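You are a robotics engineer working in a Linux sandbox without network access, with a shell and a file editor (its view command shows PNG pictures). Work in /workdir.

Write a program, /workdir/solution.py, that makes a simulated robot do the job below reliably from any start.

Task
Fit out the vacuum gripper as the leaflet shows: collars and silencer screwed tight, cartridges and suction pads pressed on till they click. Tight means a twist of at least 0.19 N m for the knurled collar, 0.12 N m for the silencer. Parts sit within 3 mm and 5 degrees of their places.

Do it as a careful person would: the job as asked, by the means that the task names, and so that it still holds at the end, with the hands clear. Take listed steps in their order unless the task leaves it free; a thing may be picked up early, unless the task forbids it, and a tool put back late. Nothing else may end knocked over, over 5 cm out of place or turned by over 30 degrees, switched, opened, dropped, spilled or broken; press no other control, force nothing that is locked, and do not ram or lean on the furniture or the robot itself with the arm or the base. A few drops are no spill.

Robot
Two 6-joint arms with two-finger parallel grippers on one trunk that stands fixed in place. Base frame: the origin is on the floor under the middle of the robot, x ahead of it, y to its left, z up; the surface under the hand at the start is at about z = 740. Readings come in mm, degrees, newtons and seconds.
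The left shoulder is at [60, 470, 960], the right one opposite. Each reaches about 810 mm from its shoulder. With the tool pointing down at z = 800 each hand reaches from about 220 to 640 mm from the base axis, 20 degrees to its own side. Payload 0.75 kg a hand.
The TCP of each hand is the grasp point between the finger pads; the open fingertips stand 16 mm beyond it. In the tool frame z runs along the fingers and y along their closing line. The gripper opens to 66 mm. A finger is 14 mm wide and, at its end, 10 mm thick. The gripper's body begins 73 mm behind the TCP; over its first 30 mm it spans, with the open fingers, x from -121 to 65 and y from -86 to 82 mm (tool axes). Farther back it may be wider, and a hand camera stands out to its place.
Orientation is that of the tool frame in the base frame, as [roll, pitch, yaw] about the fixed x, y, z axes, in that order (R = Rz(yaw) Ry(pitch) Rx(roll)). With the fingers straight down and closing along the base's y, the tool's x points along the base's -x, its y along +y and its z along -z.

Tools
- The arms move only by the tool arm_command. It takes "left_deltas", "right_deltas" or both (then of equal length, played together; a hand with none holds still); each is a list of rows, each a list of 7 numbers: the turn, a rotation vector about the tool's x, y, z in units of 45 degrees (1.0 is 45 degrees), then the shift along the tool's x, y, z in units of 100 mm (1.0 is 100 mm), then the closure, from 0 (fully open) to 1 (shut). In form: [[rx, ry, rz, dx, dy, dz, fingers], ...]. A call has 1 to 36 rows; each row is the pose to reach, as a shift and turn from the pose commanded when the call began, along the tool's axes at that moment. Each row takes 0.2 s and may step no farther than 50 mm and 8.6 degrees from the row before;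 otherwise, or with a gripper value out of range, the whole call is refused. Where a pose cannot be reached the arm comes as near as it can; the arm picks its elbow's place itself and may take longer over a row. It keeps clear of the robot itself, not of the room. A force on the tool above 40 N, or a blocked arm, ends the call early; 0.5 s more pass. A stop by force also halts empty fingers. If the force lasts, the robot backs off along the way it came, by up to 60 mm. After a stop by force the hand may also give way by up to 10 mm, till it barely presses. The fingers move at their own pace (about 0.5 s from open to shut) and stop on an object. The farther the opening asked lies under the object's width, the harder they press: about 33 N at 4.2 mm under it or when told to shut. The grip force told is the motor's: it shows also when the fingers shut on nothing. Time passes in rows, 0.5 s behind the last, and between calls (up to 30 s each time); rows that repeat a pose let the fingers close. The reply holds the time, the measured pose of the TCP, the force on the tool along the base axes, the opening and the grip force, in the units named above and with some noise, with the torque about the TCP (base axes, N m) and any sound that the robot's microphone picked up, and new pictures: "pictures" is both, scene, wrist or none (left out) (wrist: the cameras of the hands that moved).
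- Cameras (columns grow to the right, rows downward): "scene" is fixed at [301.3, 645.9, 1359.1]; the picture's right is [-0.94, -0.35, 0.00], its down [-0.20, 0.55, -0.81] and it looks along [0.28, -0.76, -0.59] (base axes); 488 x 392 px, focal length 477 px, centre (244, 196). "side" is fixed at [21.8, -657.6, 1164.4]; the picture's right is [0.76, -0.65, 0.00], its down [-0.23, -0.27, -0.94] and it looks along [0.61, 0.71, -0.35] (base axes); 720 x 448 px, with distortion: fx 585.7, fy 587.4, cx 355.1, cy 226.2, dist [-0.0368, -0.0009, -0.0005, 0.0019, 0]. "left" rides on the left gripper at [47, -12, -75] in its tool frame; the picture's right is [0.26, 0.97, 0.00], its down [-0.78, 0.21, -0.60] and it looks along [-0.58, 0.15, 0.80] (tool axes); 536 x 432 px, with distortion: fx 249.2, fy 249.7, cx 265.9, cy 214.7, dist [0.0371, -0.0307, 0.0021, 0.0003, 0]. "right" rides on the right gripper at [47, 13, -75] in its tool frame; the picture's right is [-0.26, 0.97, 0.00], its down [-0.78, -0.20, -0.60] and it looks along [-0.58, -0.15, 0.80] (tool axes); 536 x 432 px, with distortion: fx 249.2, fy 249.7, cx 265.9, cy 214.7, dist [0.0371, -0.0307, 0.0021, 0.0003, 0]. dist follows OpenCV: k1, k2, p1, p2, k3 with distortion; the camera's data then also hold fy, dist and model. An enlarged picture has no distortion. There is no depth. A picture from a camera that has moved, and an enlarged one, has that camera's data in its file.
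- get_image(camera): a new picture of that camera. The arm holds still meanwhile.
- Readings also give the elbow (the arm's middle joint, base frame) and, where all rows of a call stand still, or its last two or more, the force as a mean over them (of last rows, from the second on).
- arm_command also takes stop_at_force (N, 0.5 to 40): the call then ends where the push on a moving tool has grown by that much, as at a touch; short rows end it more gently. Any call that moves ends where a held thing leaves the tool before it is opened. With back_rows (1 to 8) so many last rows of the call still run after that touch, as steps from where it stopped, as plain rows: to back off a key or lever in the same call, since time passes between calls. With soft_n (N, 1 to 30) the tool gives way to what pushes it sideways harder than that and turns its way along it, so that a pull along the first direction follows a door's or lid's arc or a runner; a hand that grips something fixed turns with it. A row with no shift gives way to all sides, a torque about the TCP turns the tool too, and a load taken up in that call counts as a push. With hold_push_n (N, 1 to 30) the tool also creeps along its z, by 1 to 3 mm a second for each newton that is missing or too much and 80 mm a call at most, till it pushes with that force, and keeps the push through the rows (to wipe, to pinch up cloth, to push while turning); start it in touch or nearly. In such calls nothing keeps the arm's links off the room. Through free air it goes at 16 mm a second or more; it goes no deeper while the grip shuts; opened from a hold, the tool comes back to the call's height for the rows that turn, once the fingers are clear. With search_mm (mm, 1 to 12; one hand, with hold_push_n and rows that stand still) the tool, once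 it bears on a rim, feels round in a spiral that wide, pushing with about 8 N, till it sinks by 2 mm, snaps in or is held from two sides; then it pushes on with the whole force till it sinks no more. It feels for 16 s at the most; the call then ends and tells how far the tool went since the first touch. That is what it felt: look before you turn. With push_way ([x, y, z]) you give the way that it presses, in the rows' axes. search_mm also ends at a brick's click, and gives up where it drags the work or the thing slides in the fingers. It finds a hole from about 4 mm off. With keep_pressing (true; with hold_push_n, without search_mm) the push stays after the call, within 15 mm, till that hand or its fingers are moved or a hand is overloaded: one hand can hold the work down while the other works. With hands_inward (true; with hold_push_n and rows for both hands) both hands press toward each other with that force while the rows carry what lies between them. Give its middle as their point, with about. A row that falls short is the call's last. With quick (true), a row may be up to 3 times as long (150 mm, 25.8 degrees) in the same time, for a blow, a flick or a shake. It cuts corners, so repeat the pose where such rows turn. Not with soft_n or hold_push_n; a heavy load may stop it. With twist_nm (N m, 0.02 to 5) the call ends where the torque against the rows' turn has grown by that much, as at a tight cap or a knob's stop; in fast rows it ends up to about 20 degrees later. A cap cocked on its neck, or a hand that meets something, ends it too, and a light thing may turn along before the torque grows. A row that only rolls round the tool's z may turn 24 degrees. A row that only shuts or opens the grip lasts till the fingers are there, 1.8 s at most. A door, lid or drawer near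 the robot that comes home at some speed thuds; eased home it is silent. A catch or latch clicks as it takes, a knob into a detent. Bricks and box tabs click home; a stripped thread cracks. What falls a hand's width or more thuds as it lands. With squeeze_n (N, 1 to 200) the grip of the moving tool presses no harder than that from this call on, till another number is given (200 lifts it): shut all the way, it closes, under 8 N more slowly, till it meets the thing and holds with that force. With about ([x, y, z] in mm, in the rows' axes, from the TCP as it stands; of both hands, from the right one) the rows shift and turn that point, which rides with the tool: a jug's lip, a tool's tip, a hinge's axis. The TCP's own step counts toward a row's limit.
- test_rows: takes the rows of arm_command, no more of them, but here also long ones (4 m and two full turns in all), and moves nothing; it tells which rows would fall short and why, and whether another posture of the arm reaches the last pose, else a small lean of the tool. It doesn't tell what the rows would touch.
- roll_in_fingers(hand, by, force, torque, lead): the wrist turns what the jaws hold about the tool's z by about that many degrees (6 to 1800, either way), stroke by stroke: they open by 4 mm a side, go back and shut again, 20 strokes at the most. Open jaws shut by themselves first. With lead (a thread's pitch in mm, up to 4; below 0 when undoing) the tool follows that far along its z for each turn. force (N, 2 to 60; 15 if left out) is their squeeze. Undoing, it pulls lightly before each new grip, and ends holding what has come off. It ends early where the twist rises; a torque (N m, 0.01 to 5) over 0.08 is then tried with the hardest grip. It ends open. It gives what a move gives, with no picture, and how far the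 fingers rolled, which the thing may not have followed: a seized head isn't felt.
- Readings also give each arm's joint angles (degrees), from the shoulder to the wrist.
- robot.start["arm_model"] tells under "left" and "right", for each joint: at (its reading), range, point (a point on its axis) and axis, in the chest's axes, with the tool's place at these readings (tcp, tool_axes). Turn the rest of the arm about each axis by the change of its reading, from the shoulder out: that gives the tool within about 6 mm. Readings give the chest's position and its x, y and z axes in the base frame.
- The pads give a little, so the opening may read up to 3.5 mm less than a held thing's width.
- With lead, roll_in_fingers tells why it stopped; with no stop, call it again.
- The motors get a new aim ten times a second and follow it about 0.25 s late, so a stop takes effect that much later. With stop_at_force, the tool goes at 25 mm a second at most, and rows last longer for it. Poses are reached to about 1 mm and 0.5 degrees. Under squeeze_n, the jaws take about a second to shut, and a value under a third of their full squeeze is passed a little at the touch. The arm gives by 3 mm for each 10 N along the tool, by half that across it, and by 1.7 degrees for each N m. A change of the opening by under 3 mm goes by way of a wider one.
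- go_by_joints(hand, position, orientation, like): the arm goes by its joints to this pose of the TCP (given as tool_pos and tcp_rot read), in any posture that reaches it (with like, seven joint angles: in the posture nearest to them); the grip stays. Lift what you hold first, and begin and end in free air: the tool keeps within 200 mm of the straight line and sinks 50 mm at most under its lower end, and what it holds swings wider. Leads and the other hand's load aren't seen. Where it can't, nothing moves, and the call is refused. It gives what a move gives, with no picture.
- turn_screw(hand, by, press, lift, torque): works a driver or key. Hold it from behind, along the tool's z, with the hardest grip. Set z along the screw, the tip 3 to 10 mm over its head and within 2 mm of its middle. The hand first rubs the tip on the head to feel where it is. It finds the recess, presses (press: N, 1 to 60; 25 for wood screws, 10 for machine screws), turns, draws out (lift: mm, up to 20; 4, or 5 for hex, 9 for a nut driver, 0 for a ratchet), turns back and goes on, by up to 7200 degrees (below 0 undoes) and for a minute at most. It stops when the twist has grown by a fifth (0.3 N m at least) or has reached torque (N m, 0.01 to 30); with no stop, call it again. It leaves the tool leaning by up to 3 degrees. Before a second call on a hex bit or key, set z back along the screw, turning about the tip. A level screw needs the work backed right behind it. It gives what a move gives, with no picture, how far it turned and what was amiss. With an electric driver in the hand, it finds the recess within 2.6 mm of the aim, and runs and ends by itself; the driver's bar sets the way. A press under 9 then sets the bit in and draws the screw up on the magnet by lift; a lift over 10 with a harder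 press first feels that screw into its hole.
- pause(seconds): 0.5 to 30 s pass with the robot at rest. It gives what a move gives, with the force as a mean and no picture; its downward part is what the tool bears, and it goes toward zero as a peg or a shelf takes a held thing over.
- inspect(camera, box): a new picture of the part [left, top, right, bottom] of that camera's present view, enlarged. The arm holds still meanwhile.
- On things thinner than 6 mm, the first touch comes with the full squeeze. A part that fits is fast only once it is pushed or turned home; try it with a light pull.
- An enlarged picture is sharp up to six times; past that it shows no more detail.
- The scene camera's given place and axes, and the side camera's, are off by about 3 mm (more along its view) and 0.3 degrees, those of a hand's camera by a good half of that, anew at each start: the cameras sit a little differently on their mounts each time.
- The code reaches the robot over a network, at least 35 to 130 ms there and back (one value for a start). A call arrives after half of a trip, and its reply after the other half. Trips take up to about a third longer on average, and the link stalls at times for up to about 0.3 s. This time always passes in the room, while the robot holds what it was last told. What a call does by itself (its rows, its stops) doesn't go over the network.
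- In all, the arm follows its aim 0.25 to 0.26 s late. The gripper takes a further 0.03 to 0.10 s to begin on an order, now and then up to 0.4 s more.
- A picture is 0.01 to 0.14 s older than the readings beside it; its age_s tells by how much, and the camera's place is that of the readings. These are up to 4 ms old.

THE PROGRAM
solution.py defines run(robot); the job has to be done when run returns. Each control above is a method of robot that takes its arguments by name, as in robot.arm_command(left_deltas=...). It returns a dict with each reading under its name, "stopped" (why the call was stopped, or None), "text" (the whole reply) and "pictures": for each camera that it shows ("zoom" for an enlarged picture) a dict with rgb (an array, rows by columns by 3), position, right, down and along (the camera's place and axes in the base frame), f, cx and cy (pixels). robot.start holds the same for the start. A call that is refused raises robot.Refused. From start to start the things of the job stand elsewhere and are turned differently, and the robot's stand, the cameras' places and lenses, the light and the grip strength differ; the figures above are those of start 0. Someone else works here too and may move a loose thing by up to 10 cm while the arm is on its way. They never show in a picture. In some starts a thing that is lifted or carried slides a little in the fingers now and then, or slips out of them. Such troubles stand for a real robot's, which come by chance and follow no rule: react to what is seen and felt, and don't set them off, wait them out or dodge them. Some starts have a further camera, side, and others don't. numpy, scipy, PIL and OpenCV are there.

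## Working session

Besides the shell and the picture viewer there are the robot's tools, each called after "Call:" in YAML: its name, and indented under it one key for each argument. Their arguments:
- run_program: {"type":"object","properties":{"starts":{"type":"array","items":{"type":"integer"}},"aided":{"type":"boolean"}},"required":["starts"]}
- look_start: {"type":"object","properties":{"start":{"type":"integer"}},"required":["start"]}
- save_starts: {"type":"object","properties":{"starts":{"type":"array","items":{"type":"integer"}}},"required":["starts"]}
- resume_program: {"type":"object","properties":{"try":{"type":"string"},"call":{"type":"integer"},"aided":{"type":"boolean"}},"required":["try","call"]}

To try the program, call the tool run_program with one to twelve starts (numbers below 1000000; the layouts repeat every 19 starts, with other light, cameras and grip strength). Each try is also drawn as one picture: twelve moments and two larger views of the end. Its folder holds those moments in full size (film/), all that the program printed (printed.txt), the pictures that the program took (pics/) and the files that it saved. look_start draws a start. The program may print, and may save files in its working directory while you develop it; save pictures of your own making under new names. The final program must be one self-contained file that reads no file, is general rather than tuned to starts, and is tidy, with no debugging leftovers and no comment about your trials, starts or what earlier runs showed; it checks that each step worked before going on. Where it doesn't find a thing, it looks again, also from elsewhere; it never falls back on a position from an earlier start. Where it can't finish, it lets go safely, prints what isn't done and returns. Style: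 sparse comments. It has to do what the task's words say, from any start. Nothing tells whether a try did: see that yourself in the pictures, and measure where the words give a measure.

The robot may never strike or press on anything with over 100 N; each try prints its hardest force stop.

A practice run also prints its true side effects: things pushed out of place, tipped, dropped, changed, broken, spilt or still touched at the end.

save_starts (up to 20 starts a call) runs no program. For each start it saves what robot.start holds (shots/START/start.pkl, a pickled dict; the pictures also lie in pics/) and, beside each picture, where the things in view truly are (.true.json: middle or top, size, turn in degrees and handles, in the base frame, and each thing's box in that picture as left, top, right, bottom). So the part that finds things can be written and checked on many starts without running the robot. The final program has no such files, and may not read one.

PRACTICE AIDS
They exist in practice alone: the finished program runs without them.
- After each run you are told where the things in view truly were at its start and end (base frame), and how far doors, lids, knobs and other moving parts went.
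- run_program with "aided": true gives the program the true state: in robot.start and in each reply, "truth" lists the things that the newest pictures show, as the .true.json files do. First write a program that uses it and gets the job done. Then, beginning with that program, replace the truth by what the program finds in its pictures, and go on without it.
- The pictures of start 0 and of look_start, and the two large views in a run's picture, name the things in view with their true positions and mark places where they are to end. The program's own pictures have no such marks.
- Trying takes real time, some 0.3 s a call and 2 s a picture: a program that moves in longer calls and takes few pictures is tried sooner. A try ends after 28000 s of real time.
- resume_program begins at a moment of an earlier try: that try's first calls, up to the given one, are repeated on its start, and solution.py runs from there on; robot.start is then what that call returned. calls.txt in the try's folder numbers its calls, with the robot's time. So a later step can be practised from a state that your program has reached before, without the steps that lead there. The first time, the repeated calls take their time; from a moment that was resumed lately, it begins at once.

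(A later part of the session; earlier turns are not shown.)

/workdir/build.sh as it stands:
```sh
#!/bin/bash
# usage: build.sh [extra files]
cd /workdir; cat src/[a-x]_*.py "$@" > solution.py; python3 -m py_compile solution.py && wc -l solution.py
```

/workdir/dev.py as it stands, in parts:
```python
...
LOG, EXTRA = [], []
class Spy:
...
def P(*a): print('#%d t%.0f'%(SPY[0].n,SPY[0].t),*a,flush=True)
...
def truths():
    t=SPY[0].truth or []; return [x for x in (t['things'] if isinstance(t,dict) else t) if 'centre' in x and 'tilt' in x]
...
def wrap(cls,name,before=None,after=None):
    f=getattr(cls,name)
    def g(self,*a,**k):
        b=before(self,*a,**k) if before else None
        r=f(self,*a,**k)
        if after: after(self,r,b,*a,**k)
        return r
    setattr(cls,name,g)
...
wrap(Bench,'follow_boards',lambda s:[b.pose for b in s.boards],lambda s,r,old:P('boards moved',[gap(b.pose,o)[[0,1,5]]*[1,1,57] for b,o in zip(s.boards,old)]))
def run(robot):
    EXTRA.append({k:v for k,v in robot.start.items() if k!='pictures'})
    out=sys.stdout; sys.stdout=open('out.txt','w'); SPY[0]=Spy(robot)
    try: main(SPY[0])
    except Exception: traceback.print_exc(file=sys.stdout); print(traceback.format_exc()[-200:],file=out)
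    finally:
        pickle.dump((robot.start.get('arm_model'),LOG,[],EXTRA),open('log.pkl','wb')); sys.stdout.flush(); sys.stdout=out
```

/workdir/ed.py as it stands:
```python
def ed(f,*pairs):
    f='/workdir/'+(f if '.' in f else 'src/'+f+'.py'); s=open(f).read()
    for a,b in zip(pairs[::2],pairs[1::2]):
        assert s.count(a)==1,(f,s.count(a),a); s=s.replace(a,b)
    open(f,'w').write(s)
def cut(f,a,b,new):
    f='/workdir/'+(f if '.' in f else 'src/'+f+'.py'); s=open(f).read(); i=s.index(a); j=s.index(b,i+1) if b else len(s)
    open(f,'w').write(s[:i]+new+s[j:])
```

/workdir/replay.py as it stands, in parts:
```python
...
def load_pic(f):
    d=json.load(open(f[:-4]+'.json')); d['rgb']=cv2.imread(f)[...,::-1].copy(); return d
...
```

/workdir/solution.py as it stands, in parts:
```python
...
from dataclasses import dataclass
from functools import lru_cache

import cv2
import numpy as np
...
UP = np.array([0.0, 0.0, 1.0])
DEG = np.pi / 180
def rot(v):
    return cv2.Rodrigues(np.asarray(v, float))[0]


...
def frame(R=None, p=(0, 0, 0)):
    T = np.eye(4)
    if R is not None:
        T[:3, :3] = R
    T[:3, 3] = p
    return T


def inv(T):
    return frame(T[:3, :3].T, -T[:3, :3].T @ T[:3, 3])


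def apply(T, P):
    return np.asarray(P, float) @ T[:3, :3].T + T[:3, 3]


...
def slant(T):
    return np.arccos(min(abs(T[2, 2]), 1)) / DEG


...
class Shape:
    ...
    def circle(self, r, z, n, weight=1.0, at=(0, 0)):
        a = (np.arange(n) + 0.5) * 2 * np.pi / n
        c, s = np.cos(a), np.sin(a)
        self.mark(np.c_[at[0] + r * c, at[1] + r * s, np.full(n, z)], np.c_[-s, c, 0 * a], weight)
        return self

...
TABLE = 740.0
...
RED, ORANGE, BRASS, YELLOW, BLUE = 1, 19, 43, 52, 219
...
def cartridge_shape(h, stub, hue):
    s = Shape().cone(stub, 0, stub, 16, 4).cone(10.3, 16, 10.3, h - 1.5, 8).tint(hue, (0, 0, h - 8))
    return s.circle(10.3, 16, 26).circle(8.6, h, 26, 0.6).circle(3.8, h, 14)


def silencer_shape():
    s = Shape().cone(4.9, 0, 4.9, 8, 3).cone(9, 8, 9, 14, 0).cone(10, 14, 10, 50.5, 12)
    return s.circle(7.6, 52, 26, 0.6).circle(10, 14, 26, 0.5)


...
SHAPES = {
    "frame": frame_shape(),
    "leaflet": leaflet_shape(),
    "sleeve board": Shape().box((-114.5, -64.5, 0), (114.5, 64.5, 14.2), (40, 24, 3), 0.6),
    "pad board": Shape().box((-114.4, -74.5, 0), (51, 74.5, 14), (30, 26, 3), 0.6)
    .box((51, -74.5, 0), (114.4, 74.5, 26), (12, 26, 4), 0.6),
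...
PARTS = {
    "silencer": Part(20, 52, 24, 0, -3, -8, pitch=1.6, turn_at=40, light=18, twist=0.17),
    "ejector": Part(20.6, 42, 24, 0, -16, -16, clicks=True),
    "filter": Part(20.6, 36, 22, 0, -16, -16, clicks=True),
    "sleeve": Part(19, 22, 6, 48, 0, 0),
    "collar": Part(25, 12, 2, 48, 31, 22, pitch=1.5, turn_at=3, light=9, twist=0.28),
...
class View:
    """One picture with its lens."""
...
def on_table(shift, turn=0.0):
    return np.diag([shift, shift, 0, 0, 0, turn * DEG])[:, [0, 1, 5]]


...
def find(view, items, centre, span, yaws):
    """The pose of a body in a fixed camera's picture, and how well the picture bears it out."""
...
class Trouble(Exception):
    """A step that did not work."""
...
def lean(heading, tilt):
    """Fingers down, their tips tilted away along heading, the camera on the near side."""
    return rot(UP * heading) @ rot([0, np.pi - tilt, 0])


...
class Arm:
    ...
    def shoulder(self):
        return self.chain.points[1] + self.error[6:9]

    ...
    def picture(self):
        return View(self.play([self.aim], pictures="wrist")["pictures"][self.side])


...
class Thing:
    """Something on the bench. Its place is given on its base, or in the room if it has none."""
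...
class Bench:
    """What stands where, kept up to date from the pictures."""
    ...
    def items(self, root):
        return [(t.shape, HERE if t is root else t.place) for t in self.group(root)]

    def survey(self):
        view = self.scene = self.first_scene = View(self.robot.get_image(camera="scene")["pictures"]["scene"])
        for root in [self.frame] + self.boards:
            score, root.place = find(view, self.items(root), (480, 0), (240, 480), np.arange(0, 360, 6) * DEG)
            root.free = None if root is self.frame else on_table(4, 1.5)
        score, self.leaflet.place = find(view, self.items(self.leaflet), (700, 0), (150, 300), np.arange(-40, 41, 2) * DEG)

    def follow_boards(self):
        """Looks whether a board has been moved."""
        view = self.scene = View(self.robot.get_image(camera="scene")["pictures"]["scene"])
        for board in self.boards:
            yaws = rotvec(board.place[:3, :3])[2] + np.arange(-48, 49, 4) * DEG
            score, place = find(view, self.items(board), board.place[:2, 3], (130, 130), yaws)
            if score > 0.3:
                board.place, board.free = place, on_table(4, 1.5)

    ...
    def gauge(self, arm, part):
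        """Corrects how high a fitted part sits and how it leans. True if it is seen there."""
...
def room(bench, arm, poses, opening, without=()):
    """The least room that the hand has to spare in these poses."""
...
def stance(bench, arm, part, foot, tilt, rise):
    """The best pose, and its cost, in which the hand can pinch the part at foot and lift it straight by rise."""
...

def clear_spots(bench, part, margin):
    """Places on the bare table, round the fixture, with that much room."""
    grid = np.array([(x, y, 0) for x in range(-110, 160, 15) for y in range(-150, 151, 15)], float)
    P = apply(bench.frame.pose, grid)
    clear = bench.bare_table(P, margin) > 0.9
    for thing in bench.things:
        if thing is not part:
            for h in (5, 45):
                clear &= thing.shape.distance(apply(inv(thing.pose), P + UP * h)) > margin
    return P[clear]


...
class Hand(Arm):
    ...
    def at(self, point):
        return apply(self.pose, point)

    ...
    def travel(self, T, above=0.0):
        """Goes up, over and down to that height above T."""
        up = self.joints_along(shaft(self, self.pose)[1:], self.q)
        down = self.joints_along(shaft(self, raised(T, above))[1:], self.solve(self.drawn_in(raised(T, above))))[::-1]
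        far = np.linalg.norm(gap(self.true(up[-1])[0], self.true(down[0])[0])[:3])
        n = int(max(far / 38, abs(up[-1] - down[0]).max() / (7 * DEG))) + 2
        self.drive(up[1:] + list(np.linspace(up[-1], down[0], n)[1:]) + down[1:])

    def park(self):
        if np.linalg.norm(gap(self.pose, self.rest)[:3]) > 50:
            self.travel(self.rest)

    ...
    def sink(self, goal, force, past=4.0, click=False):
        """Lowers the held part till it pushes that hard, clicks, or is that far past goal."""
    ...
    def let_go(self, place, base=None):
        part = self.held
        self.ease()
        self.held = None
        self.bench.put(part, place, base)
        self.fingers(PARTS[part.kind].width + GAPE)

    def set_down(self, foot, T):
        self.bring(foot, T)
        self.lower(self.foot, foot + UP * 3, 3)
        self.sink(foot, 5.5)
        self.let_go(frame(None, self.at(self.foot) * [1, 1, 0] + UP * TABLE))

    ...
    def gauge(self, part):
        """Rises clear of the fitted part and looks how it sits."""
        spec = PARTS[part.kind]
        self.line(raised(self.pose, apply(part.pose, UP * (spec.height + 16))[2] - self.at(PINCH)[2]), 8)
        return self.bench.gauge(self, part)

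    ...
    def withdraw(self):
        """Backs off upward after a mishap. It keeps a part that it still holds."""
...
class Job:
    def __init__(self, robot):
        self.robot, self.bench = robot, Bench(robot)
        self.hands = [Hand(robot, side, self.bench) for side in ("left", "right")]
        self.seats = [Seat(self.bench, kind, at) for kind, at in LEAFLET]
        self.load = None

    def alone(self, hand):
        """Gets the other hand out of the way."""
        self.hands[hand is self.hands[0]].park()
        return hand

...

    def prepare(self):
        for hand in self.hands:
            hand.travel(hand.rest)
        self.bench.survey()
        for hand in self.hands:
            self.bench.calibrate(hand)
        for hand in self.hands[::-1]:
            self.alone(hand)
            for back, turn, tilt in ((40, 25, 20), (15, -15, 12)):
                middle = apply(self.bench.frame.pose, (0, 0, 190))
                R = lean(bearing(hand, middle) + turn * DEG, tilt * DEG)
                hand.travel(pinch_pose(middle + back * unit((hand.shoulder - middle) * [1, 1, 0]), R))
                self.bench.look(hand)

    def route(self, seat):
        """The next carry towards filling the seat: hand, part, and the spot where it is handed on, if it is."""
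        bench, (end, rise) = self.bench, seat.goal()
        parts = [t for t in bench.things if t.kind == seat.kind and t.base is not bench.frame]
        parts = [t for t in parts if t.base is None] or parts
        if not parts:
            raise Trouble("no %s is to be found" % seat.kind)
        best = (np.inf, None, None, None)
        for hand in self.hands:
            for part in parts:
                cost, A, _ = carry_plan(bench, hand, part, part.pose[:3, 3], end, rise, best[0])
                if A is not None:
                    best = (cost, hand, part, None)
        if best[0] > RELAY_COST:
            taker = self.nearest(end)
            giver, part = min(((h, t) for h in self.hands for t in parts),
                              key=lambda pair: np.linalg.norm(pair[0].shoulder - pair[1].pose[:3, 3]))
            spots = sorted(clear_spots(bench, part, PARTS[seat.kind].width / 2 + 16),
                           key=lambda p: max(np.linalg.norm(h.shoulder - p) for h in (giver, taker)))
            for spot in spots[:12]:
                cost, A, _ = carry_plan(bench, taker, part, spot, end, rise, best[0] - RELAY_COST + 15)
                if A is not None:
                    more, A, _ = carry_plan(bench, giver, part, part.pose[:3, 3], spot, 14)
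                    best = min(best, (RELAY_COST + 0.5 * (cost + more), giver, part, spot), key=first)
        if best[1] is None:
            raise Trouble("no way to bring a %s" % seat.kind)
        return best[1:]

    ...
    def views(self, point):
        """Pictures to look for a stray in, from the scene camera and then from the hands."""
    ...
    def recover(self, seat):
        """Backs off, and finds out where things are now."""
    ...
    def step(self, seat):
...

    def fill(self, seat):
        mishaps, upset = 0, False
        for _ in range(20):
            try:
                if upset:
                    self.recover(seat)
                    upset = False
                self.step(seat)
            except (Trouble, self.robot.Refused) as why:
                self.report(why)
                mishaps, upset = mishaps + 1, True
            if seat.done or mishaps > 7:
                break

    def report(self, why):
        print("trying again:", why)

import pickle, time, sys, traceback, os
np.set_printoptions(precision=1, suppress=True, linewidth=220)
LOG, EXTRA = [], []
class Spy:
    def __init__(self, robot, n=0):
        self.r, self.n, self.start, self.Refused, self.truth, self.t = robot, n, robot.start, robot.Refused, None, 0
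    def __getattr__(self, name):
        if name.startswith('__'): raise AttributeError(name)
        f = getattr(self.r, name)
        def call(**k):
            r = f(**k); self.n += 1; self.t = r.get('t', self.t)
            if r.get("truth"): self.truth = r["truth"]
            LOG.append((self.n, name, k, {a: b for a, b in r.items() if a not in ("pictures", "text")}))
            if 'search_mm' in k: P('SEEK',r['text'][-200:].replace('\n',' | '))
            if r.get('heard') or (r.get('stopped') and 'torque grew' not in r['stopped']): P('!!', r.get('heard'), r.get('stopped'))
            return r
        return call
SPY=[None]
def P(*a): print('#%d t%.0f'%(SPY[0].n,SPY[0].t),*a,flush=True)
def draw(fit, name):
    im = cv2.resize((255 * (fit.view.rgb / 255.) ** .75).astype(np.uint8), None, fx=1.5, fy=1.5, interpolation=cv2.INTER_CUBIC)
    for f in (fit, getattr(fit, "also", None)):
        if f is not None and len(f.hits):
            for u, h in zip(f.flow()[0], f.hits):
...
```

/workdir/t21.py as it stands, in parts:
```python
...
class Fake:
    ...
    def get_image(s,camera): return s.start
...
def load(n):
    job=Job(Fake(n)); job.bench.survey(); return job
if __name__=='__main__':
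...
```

```bash
cd /workdir && python3 - <<'E'
from ed import *
cut('g_bench','    def survey(self):','    def follow_boards','''    def snap(self, camera):
        return View(self.robot.get_image(camera=camera)["pictures"][camera])

    def survey(self, more_views):
        """Finds fixture, boards and leaflet in the scene picture, or else in one of the further views."""
        self.scene = self.first_scene = self.snap("scene")
        for view in chain([self.scene], more_views):
            for root in [self.frame, *self.boards, self.leaflet]:
                if root.place is None:
                    yaws = np.arange(-60, 61, 2) if root is self.leaflet else np.arange(0, 360, 6)
                    area = ((700, 0), (200, 360)) if root is self.leaflet else ((480, 0), (240, 480))
                    score, place = find(view, self.items(root), *area, yaws * DEG)
                    if score > (0.5 if view is self.scene else 0.42):
                        root.place = place
                        root.free = on_table(*((4, 1.5) if view is self.scene else (10, 3))) if root in self.boards else None
            missing = [t.kind for t in self.things if t.place is None]
            if not missing:
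                return
        raise Trouble("the %s is not to be found" % missing[0])

''')
ed('g_bench','''view = self.scene = View(self.robot.get_image(camera="scene")["pictures"]["scene"])
        for board''','''view = self.scene = self.snap("scene")
        for board''')
ed('a_head','from functools import lru_cache\n','from functools import lru_cache\nfrom itertools import chain\n')
ed('j_job','''    def prepare(self):
        for hand in self.hands:
            hand.travel(hand.rest)
        self.bench.survey()
''','''    def overviews(self):
        """Pictures of the whole bench from wherever one can be had."""
        for camera in ("side", "scene"):
            if camera in self.robot.start["pictures"]:
                yield self.bench.snap(camera)
        for hand in self.hands:
            for turn in (0, 25):
                heading = -np.sign(hand.shoulder[1]) * (25 + turn) * DEG
                self.alone(hand).travel(frame(lean(heading, 0), hand.shoulder + rot(UP * heading) @ (340, 0, 100)))
                yield hand.picture()
            hand.park()

    def prepare(self):
        for hand in self.hands:
            hand.travel(hand.rest)
        self.bench.survey(self.overviews())
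''')
cut('j_job','    def fill(self','','''    def fill(self, seat):
        mishaps, upset = 0, False
        for _ in range(20):
            try:
                if upset:
                    self.recover(seat)
                    upset = False
                self.step(seat)
            except self.faults as why:
                self.report(why)
                mishaps, upset = mishaps + 1, True
            if seat.done or mishaps > 7:
                break

    def report(self, why):
        print("hitch:", why)

    def put_away(self, hand):
        """Stands the part that the hand still holds on a clear spot."""
        part = hand.held
        for spot in sorted(clear_spots(self.bench, part), key=lambda p: np.linalg.norm(hand.shoulder - p)):
            way = stance(self.bench, hand, part, spot, slant(hand.hold), 14)
            if way.pose is not None and not way.aside.any():
                return hand.set_down(spot, way.pose)
        hand.sink(hand.at(hand.foot) * [1, 1, 0] + UP * TABLE, 5.5)
        hand.let_go(hand.pose @ hand.hold)

    def clear_hands(self):
        """Leaves both hands empty and away from the work."""
        for hand in self.hands:
            for _ in range(3):
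                try:
                    hand.withdraw()
                    if hand.held:
                        self.put_away(hand)
                        hand.withdraw()
                    hand.park()
                    break
                except self.faults as why:
                    self.report(why)

    def work(self):
        """Fills the seats in the leaflet's order, but puts nothing on top of a part that is not done."""
        self.prepare()
        for k, seat in enumerate(self.seats):
            if all(under.done for under in self.seats[:k] if under.at == seat.at):
                self.fill(seat)
                if not seat.done:
                    self.clear_hands()

''')
ed('j_job','''        self.load = None
''','''        self.faults = (Trouble, robot.Refused, np.linalg.LinAlgError)
        self.load = None
''','''spots = sorted(clear_spots(bench, part, PARTS[seat.kind].width / 2 + 16),
                           key=lambda p: max(np.linalg.norm(h.shoulder - p) for h in (giver, taker)))''','''spots = sorted(clear_spots(bench, part), key=lambda p: max(np.linalg.norm(h.shoulder - p) for h in (giver, taker)))''')
ed('h_plan','''def clear_spots(bench, part, margin):
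    """Places on the bare table, round the fixture, with that much room."""
''','''def clear_spots(bench, part):
    """Places on the bare table, round the fixture, with room for the part."""
    margin = PARTS[part.kind].width / 2 + 16
''')
open('/workdir/src/y_run.py','w').write('''
def run(robot):
    job = Job(robot)
    try:
        job.work()
    except job.faults as why:
        job.report(why)
    job.clear_hands()
    undone = ["%s at %s" % (seat.kind, seat.at) for seat in job.seats if not seat.done]
    print("not done: " + ", ".join(undone) if undone else "all parts are fitted")
''')
open('/workdir/build.sh','w').write('''#!/bin/bash
# usage: build.sh [extra files]
cd /workdir; cat src/[a-y]_*.py "$@" > solution.py; python3 -m py_compile solution.py && wc -l solution.py
''')
ed('dev.py','def run(robot):\n    EXTRA','''wrap(Job,'fill',lambda s,seat:P('=====',seat.kind,seat.at),lambda s,r,b,seat:P('done',seat.done))
real_run=run
def main(robot):
    real_run(robot); robot.get_image(camera='scene')
    P('END',[(t['name'][:5],t['tilt']) for t in truths() if t['tilt']>2])
def run(robot):
    EXTRA''')
ed('t21.py','job.bench.survey()','job.bench.survey([])')
E
cat > t40.py <<'E'
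from replay import *
from multiprocessing import Pool
G=[g for f in sorted(glob.glob('runs/019_start*/gauges.pkl')) for g in pickle.load(open(f,'rb'))]
class A: pass
def one(g):
    b=Bench(None); b.frame.place=g['frame']; b.things=[b.frame]+[Thing(k,inv(g['frame'])@T,b.frame) for k,T in g['others']]
    part=Thing(g['kind'],g['place'].copy(),b.frame); b.things.append(part)
    a=A(); a.pose,a.mount,a.opening=g['pose'],g['mount'],g['opening']; a.picture=lambda:View(load_pic(g['file'])); b.look=lambda *x:None; b.fit=A()
    ok=b.gauge(a,part); spec=PARTS[part.kind]
    return g['kind'],slant(g['pose']),b.fit.also.score,g['truth']['centre'][2]-apply(part.pose,UP*spec.height/2)[2],slant(part.place),g['truth']['tilt'],ok
def test(kinds):
    with Pool(2) as p: R=p.map(one,[g for g in G if g['kind'] in kinds and g['kind'].split()[0][:4] in g['truth']['name']+'sleeve collar'])
    for k in kinds:
        o=np.array([r[1:] for r in R if r[0]==k and r[-1]],float)
        print(k,[ '%d-%d: n%d sc%.2f z %.1f sd%.1f max%.1f tilt %.1f sd%.1f'%(a,b,len(x),x[:,1].mean(),x[:,2].mean(),x[:,2].std(),abs(x[:,2]).max(),(x[:,3]-x[:,4]).mean(),(x[:,3]-x[:,4]).std()) for a,b in((0,8),(8,18),(18,50)) for x in [o[(o[:,0]>=a)&(o[:,0]<b)]] if len(x)])
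if __name__=='__main__':
    test(['silencer','ejector','filter','large pad','small pad'])
    for r,z,w in ((9.7,50.8,1.0),(9.9,50,1.0),(9.5,51.5,1.0)):
        SHAPES['silencer']=silencer_shape().circle(r,z,26,w)
        SHAPES['ejector']=cartridge_shape(42,7.5,RED).circle(r+.3,z-10,26,w); SHAPES['filter']=cartridge_shape(36,6,YELLOW).circle(r+.3,z-16,26,w)
        print(r,z,w); test(['silencer','ejector','filter'])
E
python3 t40.py
```

```text
silencer ['0-8: n79 sc0.71 z -3.5 sd2.2 max5.5 tilt 0.2 sd0.1', '8-18: n5 sc0.71 z -0.9 sd0.8 max1.7 tilt 0.3 sd0.1', '18-50: n4 sc0.71 z -0.1 sd0.5 max0.7 tilt -0.2 sd0.4']
ejector ['0-8: n23 sc0.83 z -2.7 sd1.0 max4.0 tilt -1.7 sd0.6', '8-18: n2 sc0.71 z -0.1 sd0.1 max0.2 tilt -1.1 sd0.1', '18-50: n1 sc0.74 z -0.1 sd0.0 max0.1 tilt -2.4 sd0.0']
filter ['0-8: n3 sc0.85 z -2.7 sd0.3 max2.9 tilt -1.2 sd0.3', '8-18: n4 sc0.79 z -1.0 sd0.5 max1.8 tilt -0.4 sd0.6', '18-50: n1 sc0.71 z -0.3 sd0.0 max0.3 tilt -0.6 sd0.0']
large pad ['0-8: n13 sc0.82 z 0.6 sd0.7 max2.3 tilt -0.9 sd0.6', '8-18: n9 sc0.83 z 0.3 sd0.7 max1.7 tilt -0.4 sd0.6', '18-50: n3 sc0.80 z 1.0 sd0.4 max1.5 tilt -0.8 sd0.3']
small pad ['0-8: n19 sc0.77 z -0.1 sd0.7 max1.7 tilt -0.6 sd0.7', '8-18: n4 sc0.78 z 0.2 sd0.6 max1.2 tilt -0.7 sd0.9', '18-50: n5 sc0.75 z -0.2 sd0.5 max1.0 tilt -0.2 sd0.3']
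9.7 50.8 1.0
silencer ['0-8: n79 sc0.67 z -0.8 sd0.8 max2.2 tilt 0.2 sd0.1', '8-18: n5 sc0.62 z 0.3 sd0.6 max1.2 tilt 0.2 sd0.1', '18-50: n4 sc0.60 z 0.3 sd0.5 max1.1 tilt -0.1 sd0.4']
ejector ['0-8: n23 sc0.78 z -2.5 sd0.6 max3.8 tilt -2.0 sd0.6', '8-18: n2 sc0.69 z -1.1 sd0.8 max1.9 tilt -2.0 sd0.7', '18-50: n1 sc0.69 z 0.6 sd0.0 max0.6 tilt -1.7 sd0.0']
filter ['0-8: n3 sc0.78 z -2.3 sd0.3 max2.6 tilt -1.4 sd0.4', '8-18: n4 sc0.72 z -0.8 sd0.5 max1.5 tilt -0.5 sd0.6', '18-50: n1 sc0.62 z -0.2 sd0.0 max0.2 tilt -0.7 sd0.0']
9.9 50 1.0
silencer ['0-8: n79 sc0.68 z -0.7 sd0.7 max1.7 tilt 0.1 sd0.1', '8-18: n5 sc0.63 z -0.6 sd0.5 max1.3 tilt 0.3 sd0.1', '18-50: n4 sc0.62 z 0.0 sd0.5 max0.8 tilt -0.1 sd0.4']
ejector ['0-8: n23 sc0.80 z -2.3 sd0.7 max3.5 tilt -1.7 sd0.5', '8-18: n2 sc0.69 z -0.6 sd0.6 max1.2 tilt -1.6 sd0.6', '18-50: n1 sc0.67 z -0.0 sd0.0 max0.0 tilt -2.3 sd0.0']
filter ['0-8: n3 sc0.80 z -2.2 sd0.5 max2.7 tilt -1.0 sd0.2', '8-18: n4 sc0.72 z -1.0 sd0.4 max1.6 tilt -0.7 sd0.5', '18-50: n1 sc0.63 z -0.5 sd0.0 max0.5 tilt -0.7 sd0.0']
9.5 51.5 1.0
silencer ['0-8: n79 sc0.64 z -1.2 sd0.8 max2.2 tilt 0.3 sd0.1', '8-18: n5 sc0.59 z 0.7 sd0.6 max1.7 tilt 0.1 sd0.1', '18-50: n4 sc0.57 z 0.6 sd0.5 max1.4 tilt -0.1 sd0.4']
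ejector ['0-8: n23 sc0.75 z -2.5 sd0.7 max3.8 tilt -2.0 sd0.6', '8-18: n2 sc0.66 z -0.6 sd0.3 max0.9 tilt -1.7 sd0.2', '18-50: n1 sc0.66 z 0.9 sd0.0 max0.9 tilt -1.5 sd0.0']
filter ['0-8: n3 sc0.75 z -2.2 sd0.6 max2.7 tilt -0.9 sd0.5', '8-18: n4 sc0.68 z -0.3 sd0.5 max1.2 tilt -0.2 sd0.3', '18-50: n1 sc0.61 z 1.0 sd0.0 max1.0 tilt 2.0 sd0.0']
```

```bash
cd /workdir; ls; wc -l src/*.py; cat build.sh; cat src/a_head.py src/b_shape.py src/c_model.py
```

```text
G.pkl
__pycache__
base0.py
build.sh
calib_shapes.py
dev.py
e0.py
e1.py
e10.py
e2.py
e3.py
e4.py
e5.py
e6.py
e7.py
e8.py
e9.py
ed.py
hp.pkl
kin0.py
lib.py
mont.py
o1.txt
o2.txt
o38.txt
par.pkl
par2.pkl
pics
replay.py
runs
shots
showlog.py
sl.py
so.sh
solution.py
src
src_013
src_019
start0
t1.py
t10.py
t11.py
t12.py
t13.py
t14.py
t15.py
t16.py
t17.py
t18.py
t19.py
t2.py
t20.py
t21.py
t22.py
t23.py
t24.py
t25.py
t26.py
t27.py
t28.py
t29.py
t3.py
t30.py
t31.py
t32.py
t33.py
t34.py
t35.py
t36.py
t37.py
t38.py
t39.py
t4.py
t40.py
t5.py
t6.py
t7.py
t8.py
t9.py
tools.py
v
   64 src/a_head.py
   92 src/b_shape.py
  168 src/c_model.py
  220 src/d_see.py
   48 src/e_hunt.py
  221 src/f_arm.py
  206 src/g_bench.py
  114 src/h_plan.py
  253 src/i_hand.py
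  262 src/j_job.py
   10 src/y_run.py
 1658 total
#!/bin/bash
# usage: build.sh [extra files]
cd /workdir; cat src/[a-y]_*.py "$@" > solution.py; python3 -m py_compile solution.py && wc -l solution.py
"""Fits out the vacuum gripper: silencer, cartridges, sleeves, collars, suction pads."""
from dataclasses import dataclass
from functools import lru_cache
from itertools import chain

import cv2
import numpy as np
from scipy.spatial.transform import Rotation

cv2.setNumThreads(1)
UP = np.array([0.0, 0.0, 1.0])
DEG = np.pi / 180


def rot(v):
    return cv2.Rodrigues(np.asarray(v, float))[0]


def rotvec(R):
    return Rotation.from_matrix(R).as_rotvec()


def frame(R=None, p=(0, 0, 0)):
    T = np.eye(4)
    if R is not None:
        T[:3, :3] = R
    T[:3, 3] = p
    return T


def inv(T):
    return frame(T[:3, :3].T, -T[:3, :3].T @ T[:3, 3])


def apply(T, P):
    return np.asarray(P, float) @ T[:3, :3].T + T[:3, 3]


def nudge(T, d):
    """Shift by d[:3] and turn by d[3:] about the frame's own origin, in outer axes."""
    return frame(rot(d[3:]) @ T[:3, :3], T[:3, 3] + d[:3])


def gap(A, B):
    """The nudge that takes B to A."""
    return np.r_[A[:3, 3] - B[:3, 3], rotvec(A[:3, :3] @ B[:3, :3].T)]


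def flat(x, y, yaw=0.0, z=0.0):
    return frame(rot(UP * yaw), (x, y, z))


def slant(T):
    return np.arccos(min(abs(T[2, 2]), 1)) / DEG


def unit(v):
    return v / np.maximum(np.linalg.norm(v, axis=-1, keepdims=True), 1e-9)


def first(row):
    return row[0]


# ---------------------------------------------------------------- shapes

class Shape:
    """Boxes and turned solids, with points along the edges that a camera can see."""

    def __init__(self):
        self.edges = np.zeros((0, 7))
        self.boxes = np.zeros((0, 6))
        self.cones = np.zeros((0, 7))
        self.blocks = np.zeros((0, 6))
        self.tints = []

    def mark(self, P, tangent, weight):
        rows = np.c_[P, np.broadcast_to(tangent, P.shape), np.full(len(P), weight)]
        self.edges = np.vstack([self.edges, rows])

    def line(self, a, b, n, weight):
        a, b = np.array(a, float), np.array(b, float)
        self.mark(a + ((np.arange(n) + 0.5) / n)[:, None] * (b - a), unit(b - a), weight)

    def box(self, lo, hi, counts, weight):
        self.boxes = np.vstack([self.boxes, np.r_[lo, hi]])
        for k, n in enumerate(counts):
            i, j = (k + 1) % 3, (k + 2) % 3
            for u in (lo[i], hi[i]):
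                for v in (lo[j], hi[j]):
                    a, b = np.array(lo, float), np.array(hi, float)
                    a[i] = b[i] = u
                    a[j] = b[j] = v
                    if n:
                        self.line(a, b, n, weight)
        return self

    def circle(self, r, z, n, weight=1.0, at=(0, 0)):
        a = (np.arange(n) + 0.5) * 2 * np.pi / n
        c, s = np.cos(a), np.sin(a)
        self.mark(np.c_[at[0] + r * c, at[1] + r * s, np.full(n, z)], np.c_[-s, c, 0 * a], weight)
        return self

    def cone(self, r0, z0, r1, z1, n, at=(0, 0)):
        self.cones = np.vstack([self.cones, [at[0], at[1], r0, z0, r1, z1, n]])
        return self

    def tint(self, hue, point):
        self.tints.append((hue, point))
        return self

    def outline(self, eye):
        """Edge points, tangents and weights, with the silhouettes seen from eye."""
        cones = np.repeat(self.cones, self.cones[:, 6].astype(int), axis=0)
        if not len(cones):
            return self.edges
        x, y, r0, z0, r1, z1, _ = cones.T
        u = np.concatenate([(np.arange(n) + 0.5) / max(n, 1) for n in self.cones[:, 6].astype(int)])
        r, z, slope = r0 + u * (r1 - r0), z0 + u * (z1 - z0), (r1 - r0) / (z1 - z0)
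        cos = (r + slope * (eye[2] - z)) / np.hypot(eye[0] - x, eye[1] - y)
        rows = [self.edges]
        for side in (-1, 1):
            a = np.arctan2(eye[1] - y, eye[0] - x) + side * np.arccos(np.clip(cos, -1, 1))
            c, s = np.cos(a), np.sin(a)
            rows.append(np.c_[x + r * c, y + r * s, z, unit(np.c_[slope * c, slope * s, 1 + 0 * c]),
                              abs(cos) < 0.85])
        return np.vstack(rows)

    def distance(self, P, rise=0.0):
        """How far each point stays outside the shape while it rises that far."""
        x, y, r0, z0, r1, z1, _ = self.cones.T
        side = np.hypot(P[:, :1] - x, P[:, 1:2] - y) - np.maximum(r0, r1)
        round_ones = np.stack([side, np.maximum(z0 - rise - P[:, 2:], P[:, 2:] - z1), 0 * side - 99], 2)
        b = np.vstack([self.boxes, self.blocks]) - [0, 0, rise, 0, 0, 0]
        d = np.concatenate([np.maximum(b[:, :3] - P[:, None], P[:, None] - b[:, 3:]), round_ones], 1)
        return (np.linalg.norm(np.maximum(d, 0), axis=2) + np.minimum(d.max(2), 0)).min(1)

    def hides(self, P, eye, skin=0.25):
        """Which of the points P lie behind this shape, seen from eye."""
        d = eye - P
        d = np.where(abs(d) < 1e-6, 1e-6, d)
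        hidden = np.zeros(len(P), bool)
        for b in self.boxes:
            t0, t1 = (b[:3] + skin - P) / d, (b[3:] - skin - P) / d
            hidden |= np.maximum(np.minimum(t0, t1).max(1), 0) < np.minimum(np.maximum(t0, t1).min(1), 1)
        if len(self.cones):
            x, y, r0, z0, r1, z1, _ = self.cones.T
            t0, t1 = (z0 + skin - P[:, 2:]) / d[:, 2:], (z1 - skin - P[:, 2:]) / d[:, 2:]
            lo, hi = np.maximum(np.minimum(t0, t1), 0), np.minimum(np.maximum(t0, t1), 1)
            ex, ey, dx, dy = P[:, :1] - x, P[:, 1:2] - y, d[:, :1], d[:, 1:2]
            t = np.clip(-(ex * dx + ey * dy) / (dx * dx + dy * dy), lo, hi)
            r = r0 + (r1 - r0) * (P[:, 2:] + t * d[:, 2:] - z0) / (z1 - z0) - skin
            hidden |= ((lo < hi) & ((ex + t * dx) ** 2 + (ey + t * dy) ** 2 < r * r)).any(1)
        return hidden


# ---------------------------------------------------------------- the things of the job (mm)

TABLE = 740.0
TOP = 64.0
POSTS = [(x, y) for y in (88, -88) for x in (50, -50)]
RED, ORANGE, BRASS, YELLOW, BLUE = 1, 19, 43, 52, 219
HERE = np.eye(4)


def frame_shape():
    s = Shape().box((-22, -74, TOP - 22), (22, 74, TOP - 0.5), (0, 30, 0), 0.7)
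    s.box((-49.3, -59.6, 0), (49.3, 59.6, 8), (18, 20, 0), 0.5).cone(24, 8, 24, 42, 0)
    s.box((-67.8, 73.5, TOP - 18), (67.8, 102.8, TOP), (26, 6, 4), 0.7)
    s.box((-67.8, -102.8, TOP - 18), (67.8, -73.5, TOP), (26, 6, 4), 0.7)
    for at in POSTS:
        s.cone(4.9, TOP, 4.9, TOP + 35.5, 12, at).circle(4.9, TOP, 14, 0.7, at)
        s.cone(4.0, TOP + 41, 1.9, TOP + 48.2, 4, at).circle(1.9, TOP + 48.2, 10, 0.7, at)
    for hue, y, bore in ((RED, 44, 9.1), (YELLOW, -44, 6.5)):
        s.circle(13.3, TOP + 0.2, 36, 1.5, (0, y)).circle(bore, TOP + 0.2, 24, 1.0, (0, y))
        for x in (-11, 11):
            s.tint(hue, (x, y, TOP)).tint(hue, (0, y + x, TOP))
    return s.circle(5.1, TOP - 0.7, 16)


def ring_shape(r, h, hue):
    s = Shape().cone(r, 0, r, h, int(h / 3)).tint(hue, (0, 0, h / 2))
    return s.circle(r - 0.4, 0, 26).circle(r - 0.4, h, 26).circle(5, h, 16, 0.6)


def pad_shape(lip, ridge):
    s = Shape().cone(8, 0, 8, 11, 4).circle(8, 0, 20).cone(ridge - 5, 11, ridge - 5, 35, 0)
    for z in (16.4, 24.8):
        s.cone(ridge, z - 1, ridge, z + 1, 0).circle(ridge, z, 36)
    return s.cone(lip, 35, lip, 36, 0).circle(lip, 36, 44).circle(2.7, 30, 14)


def cartridge_shape(h, stub, hue):
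    s = Shape().cone(stub, 0, stub, 16, 4).cone(10.3, 16, 10.3, h - 1.5, 8).tint(hue, (0, 0, h - 8))
    return s.circle(10.3, 16, 26).circle(8.6, h, 26, 0.6).circle(3.8, h, 14)


def silencer_shape():
    s = Shape().cone(4.9, 0, 4.9, 8, 3).cone(9, 8, 9, 14, 0).cone(10, 14, 10, 50.5, 12)
    return s.circle(7.6, 52, 26, 0.6).circle(10, 14, 26, 0.5)


def leaflet_shape():
    s = Shape()
    s.line((0, -210, 2), (0, 210, 2), 50, 1.0)
    for y in (-210, 210):
        s.line((0, y, 2), (150, y, 262), 25, 1.0)
    s.blocks = np.array([(0.577 * z - 5, -215, z, 260, 215, z + 22) for z in range(0, 264, 22)], float)
    return s


SHAPES = {
    "frame": frame_shape(),
    "leaflet": leaflet_shape(),
    "sleeve board": Shape().box((-114.5, -64.5, 0), (114.5, 64.5, 14.2), (40, 24, 3), 0.6),
    "pad board": Shape().box((-114.4, -74.5, 0), (51, 74.5, 14), (30, 26, 3), 0.6)
    .box((51, -74.5, 0), (114.4, 74.5, 26), (12, 26, 4), 0.6),
    "sleeve": ring_shape(9.5, 22, BLUE),
    "collar": ring_shape(12.5, 12, BRASS),
    "large pad": pad_shape(21, 19.2),
    "small pad": pad_shape(15, 13.7).tint(ORANGE, (0, 0, 30)),
    "ejector": cartridge_shape(42, 7.5, RED),
    "filter": cartridge_shape(36, 6, YELLOW),
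    "silencer": silencer_shape(),
}
STOCK = {
    "sleeve board": [("collar" if x < 0 else "sleeve", x, y, 14) for x in (-84, -28, 28, 84) for y in (-30, 30)],
    "pad board": [("large pad", -78, -36, 14), ("large pad", -4, 36, 14), ("small pad", -78, 36, 14),
                  ("small pad", -4, -36, 14), ("ejector", 80, 48, 10), ("silencer", 80, 0, 18),
                  ("filter", 80, -48, 10)],
}

LEAFLET = [("silencer", (0, 0)), ("ejector", (0, 44)), ("filter", (0, -44))] + [
    (kind, at) for kind, posts in (("sleeve", POSTS), ("collar", POSTS), ("large pad", POSTS[:2]),
                                   ("small pad", POSTS[2:])) for at in posts]


@dataclass
class Part:
    """Sizes of a part, and the heights of its foot over the fixture as it goes on."""
    width: float
    height: float
    pinch: float
    mouth: float
    rest: float
    home: float
    clicks: bool = False
    pitch: float = 0.0
    turn_at: float = 0.0
    light: float = 0.0
    twist: float = 0.0

    @property
    def depth(self):
        return self.mouth - self.rest

    @property
    def turns(self):
        return (self.rest - self.home) / self.pitch


PARTS = {
    "silencer": Part(20, 52, 24, 0, -3, -8, pitch=1.6, turn_at=41, light=13, twist=0.17),
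    "ejector": Part(20.6, 42, 24, 0, -16, -16, clicks=True),
    "filter": Part(20.6, 36, 22, 0, -16, -16, clicks=True),
    "sleeve": Part(19, 22, 6, 48, 0, 0),
    "collar": Part(25, 12, 2, 48, 31, 22, pitch=1.5, turn_at=3, light=9, twist=0.28),
    "large pad": Part(42, 36, 15, 48, 36, 36, clicks=True),
    "small pad": Part(30, 36, 15, 48, 36, 36, clicks=True),
}


def resting_ways(kind):
    """The poses in which a fallen part can lie on a level surface, each with the headings that differ."""
    spec = PARTS[kind]
    ways = [(HERE, [0.0])]
    if kind not in ("sleeve", "collar"):
        ways.append((frame(rot((np.pi, 0, 0)), UP * spec.height), [0.0]))
    lying = frame(rot((0, np.pi / 2, 0)), (-spec.height / 2, 0, spec.width / 2))
    return ways + [(lying, np.arange(0, 180 * len(ways), 15) * DEG)]


# Edges of one finger, in tool axes from the middle of the opening; the tips pinch at PINCH.
TIP_NEAR, TIP_FAR, TIP_SLOT = (8.28, 0.28, 17.72), (-1.51, -0.12, 16.32), (1.87, 1.97, -0.94)
FINGER_EDGES = [(TIP_FAR, TIP_NEAR, 6), (TIP_FAR, (-17.98, 4.44, -30), 22), (TIP_NEAR, (17.04, 5.49, -30), 14),
                (TIP_NEAR, (17.7, 22.37, -30), 20), (TIP_SLOT, (7.86, 4.69, -30), 12),
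                (TIP_SLOT, (-8.04, 4.64, -30), 12)]
FINGER_SECTIONS = [(17.7, -1.8, 8.5, 0, 2), (-36, -20.5, 19.5, 4.5, 25), (-46, -30, 28, 5, 26), (-70, -30, 28, 6, 26)]
PINCH = np.array([3.0, 0.0, 16.5])


def finger_shape(opening):
    s = Shape()
    for side in (-1, 1):
        for a, b, n in FINGER_EDGES:
            s.line(*((np.array([a, b]) + [0, opening / 2, 0]) * [1, side, 1]), n, 1.0)
    return s


def finger_pieces(opening):
    """The corners of the convex pieces of both fingers."""
    return [np.array([(x, side * (opening / 2 + y), z) for z, *xy in piece for x in xy[:2] for y in xy[2:]])
            for side in (-1, 1) for piece in (FINGER_SECTIONS[:2], FINGER_SECTIONS[1:])]


@lru_cache(maxsize=None)
def hand_points(hand, opening):
    """Points all over the gripper, each with the room that it is to keep."""
    side = 1 if hand == "right" else -1
    boxes = [(-25, -86, -103, 25, 86, -72), (-38, -50, -103, 38, 50, -96), (42, 0, -95, 66, 28 * side, -70),
             (-125, -23, -145, -65, 23, -95), (-65, -23, -145, 35, 23, -110)]
    slices = []
    for x0, y0, z0, x1, y1, z1 in boxes:
        slices += [(z, x0, x1, y0, y1, 9) for z in np.linspace(z0, z1, 4)]
    sections = np.array(FINGER_SECTIONS[::-1])
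    for z in np.r_[17.7:-73:-6]:
        x0, x1, y0, y1 = (np.interp(z, sections[:, 0], sections[:, k]) for k in range(1, 5))
        slices += [(z, x0, x1, way * (opening / 2 + y0), way * (opening / 2 + y1), 8) for way in (-1, 1)]
    P = np.array([(x, y, z) for z, x0, x1, y0, y1, step in slices
                  for x in np.linspace(x0, x1, int(abs(x1 - x0) / step) + 2)
                  for y in np.linspace(y0, y1, int(abs(y1 - y0) / step) + 2)])
    return P, np.interp(P[:, 2], (-70, 0, 12), (10, 3, 0))
```

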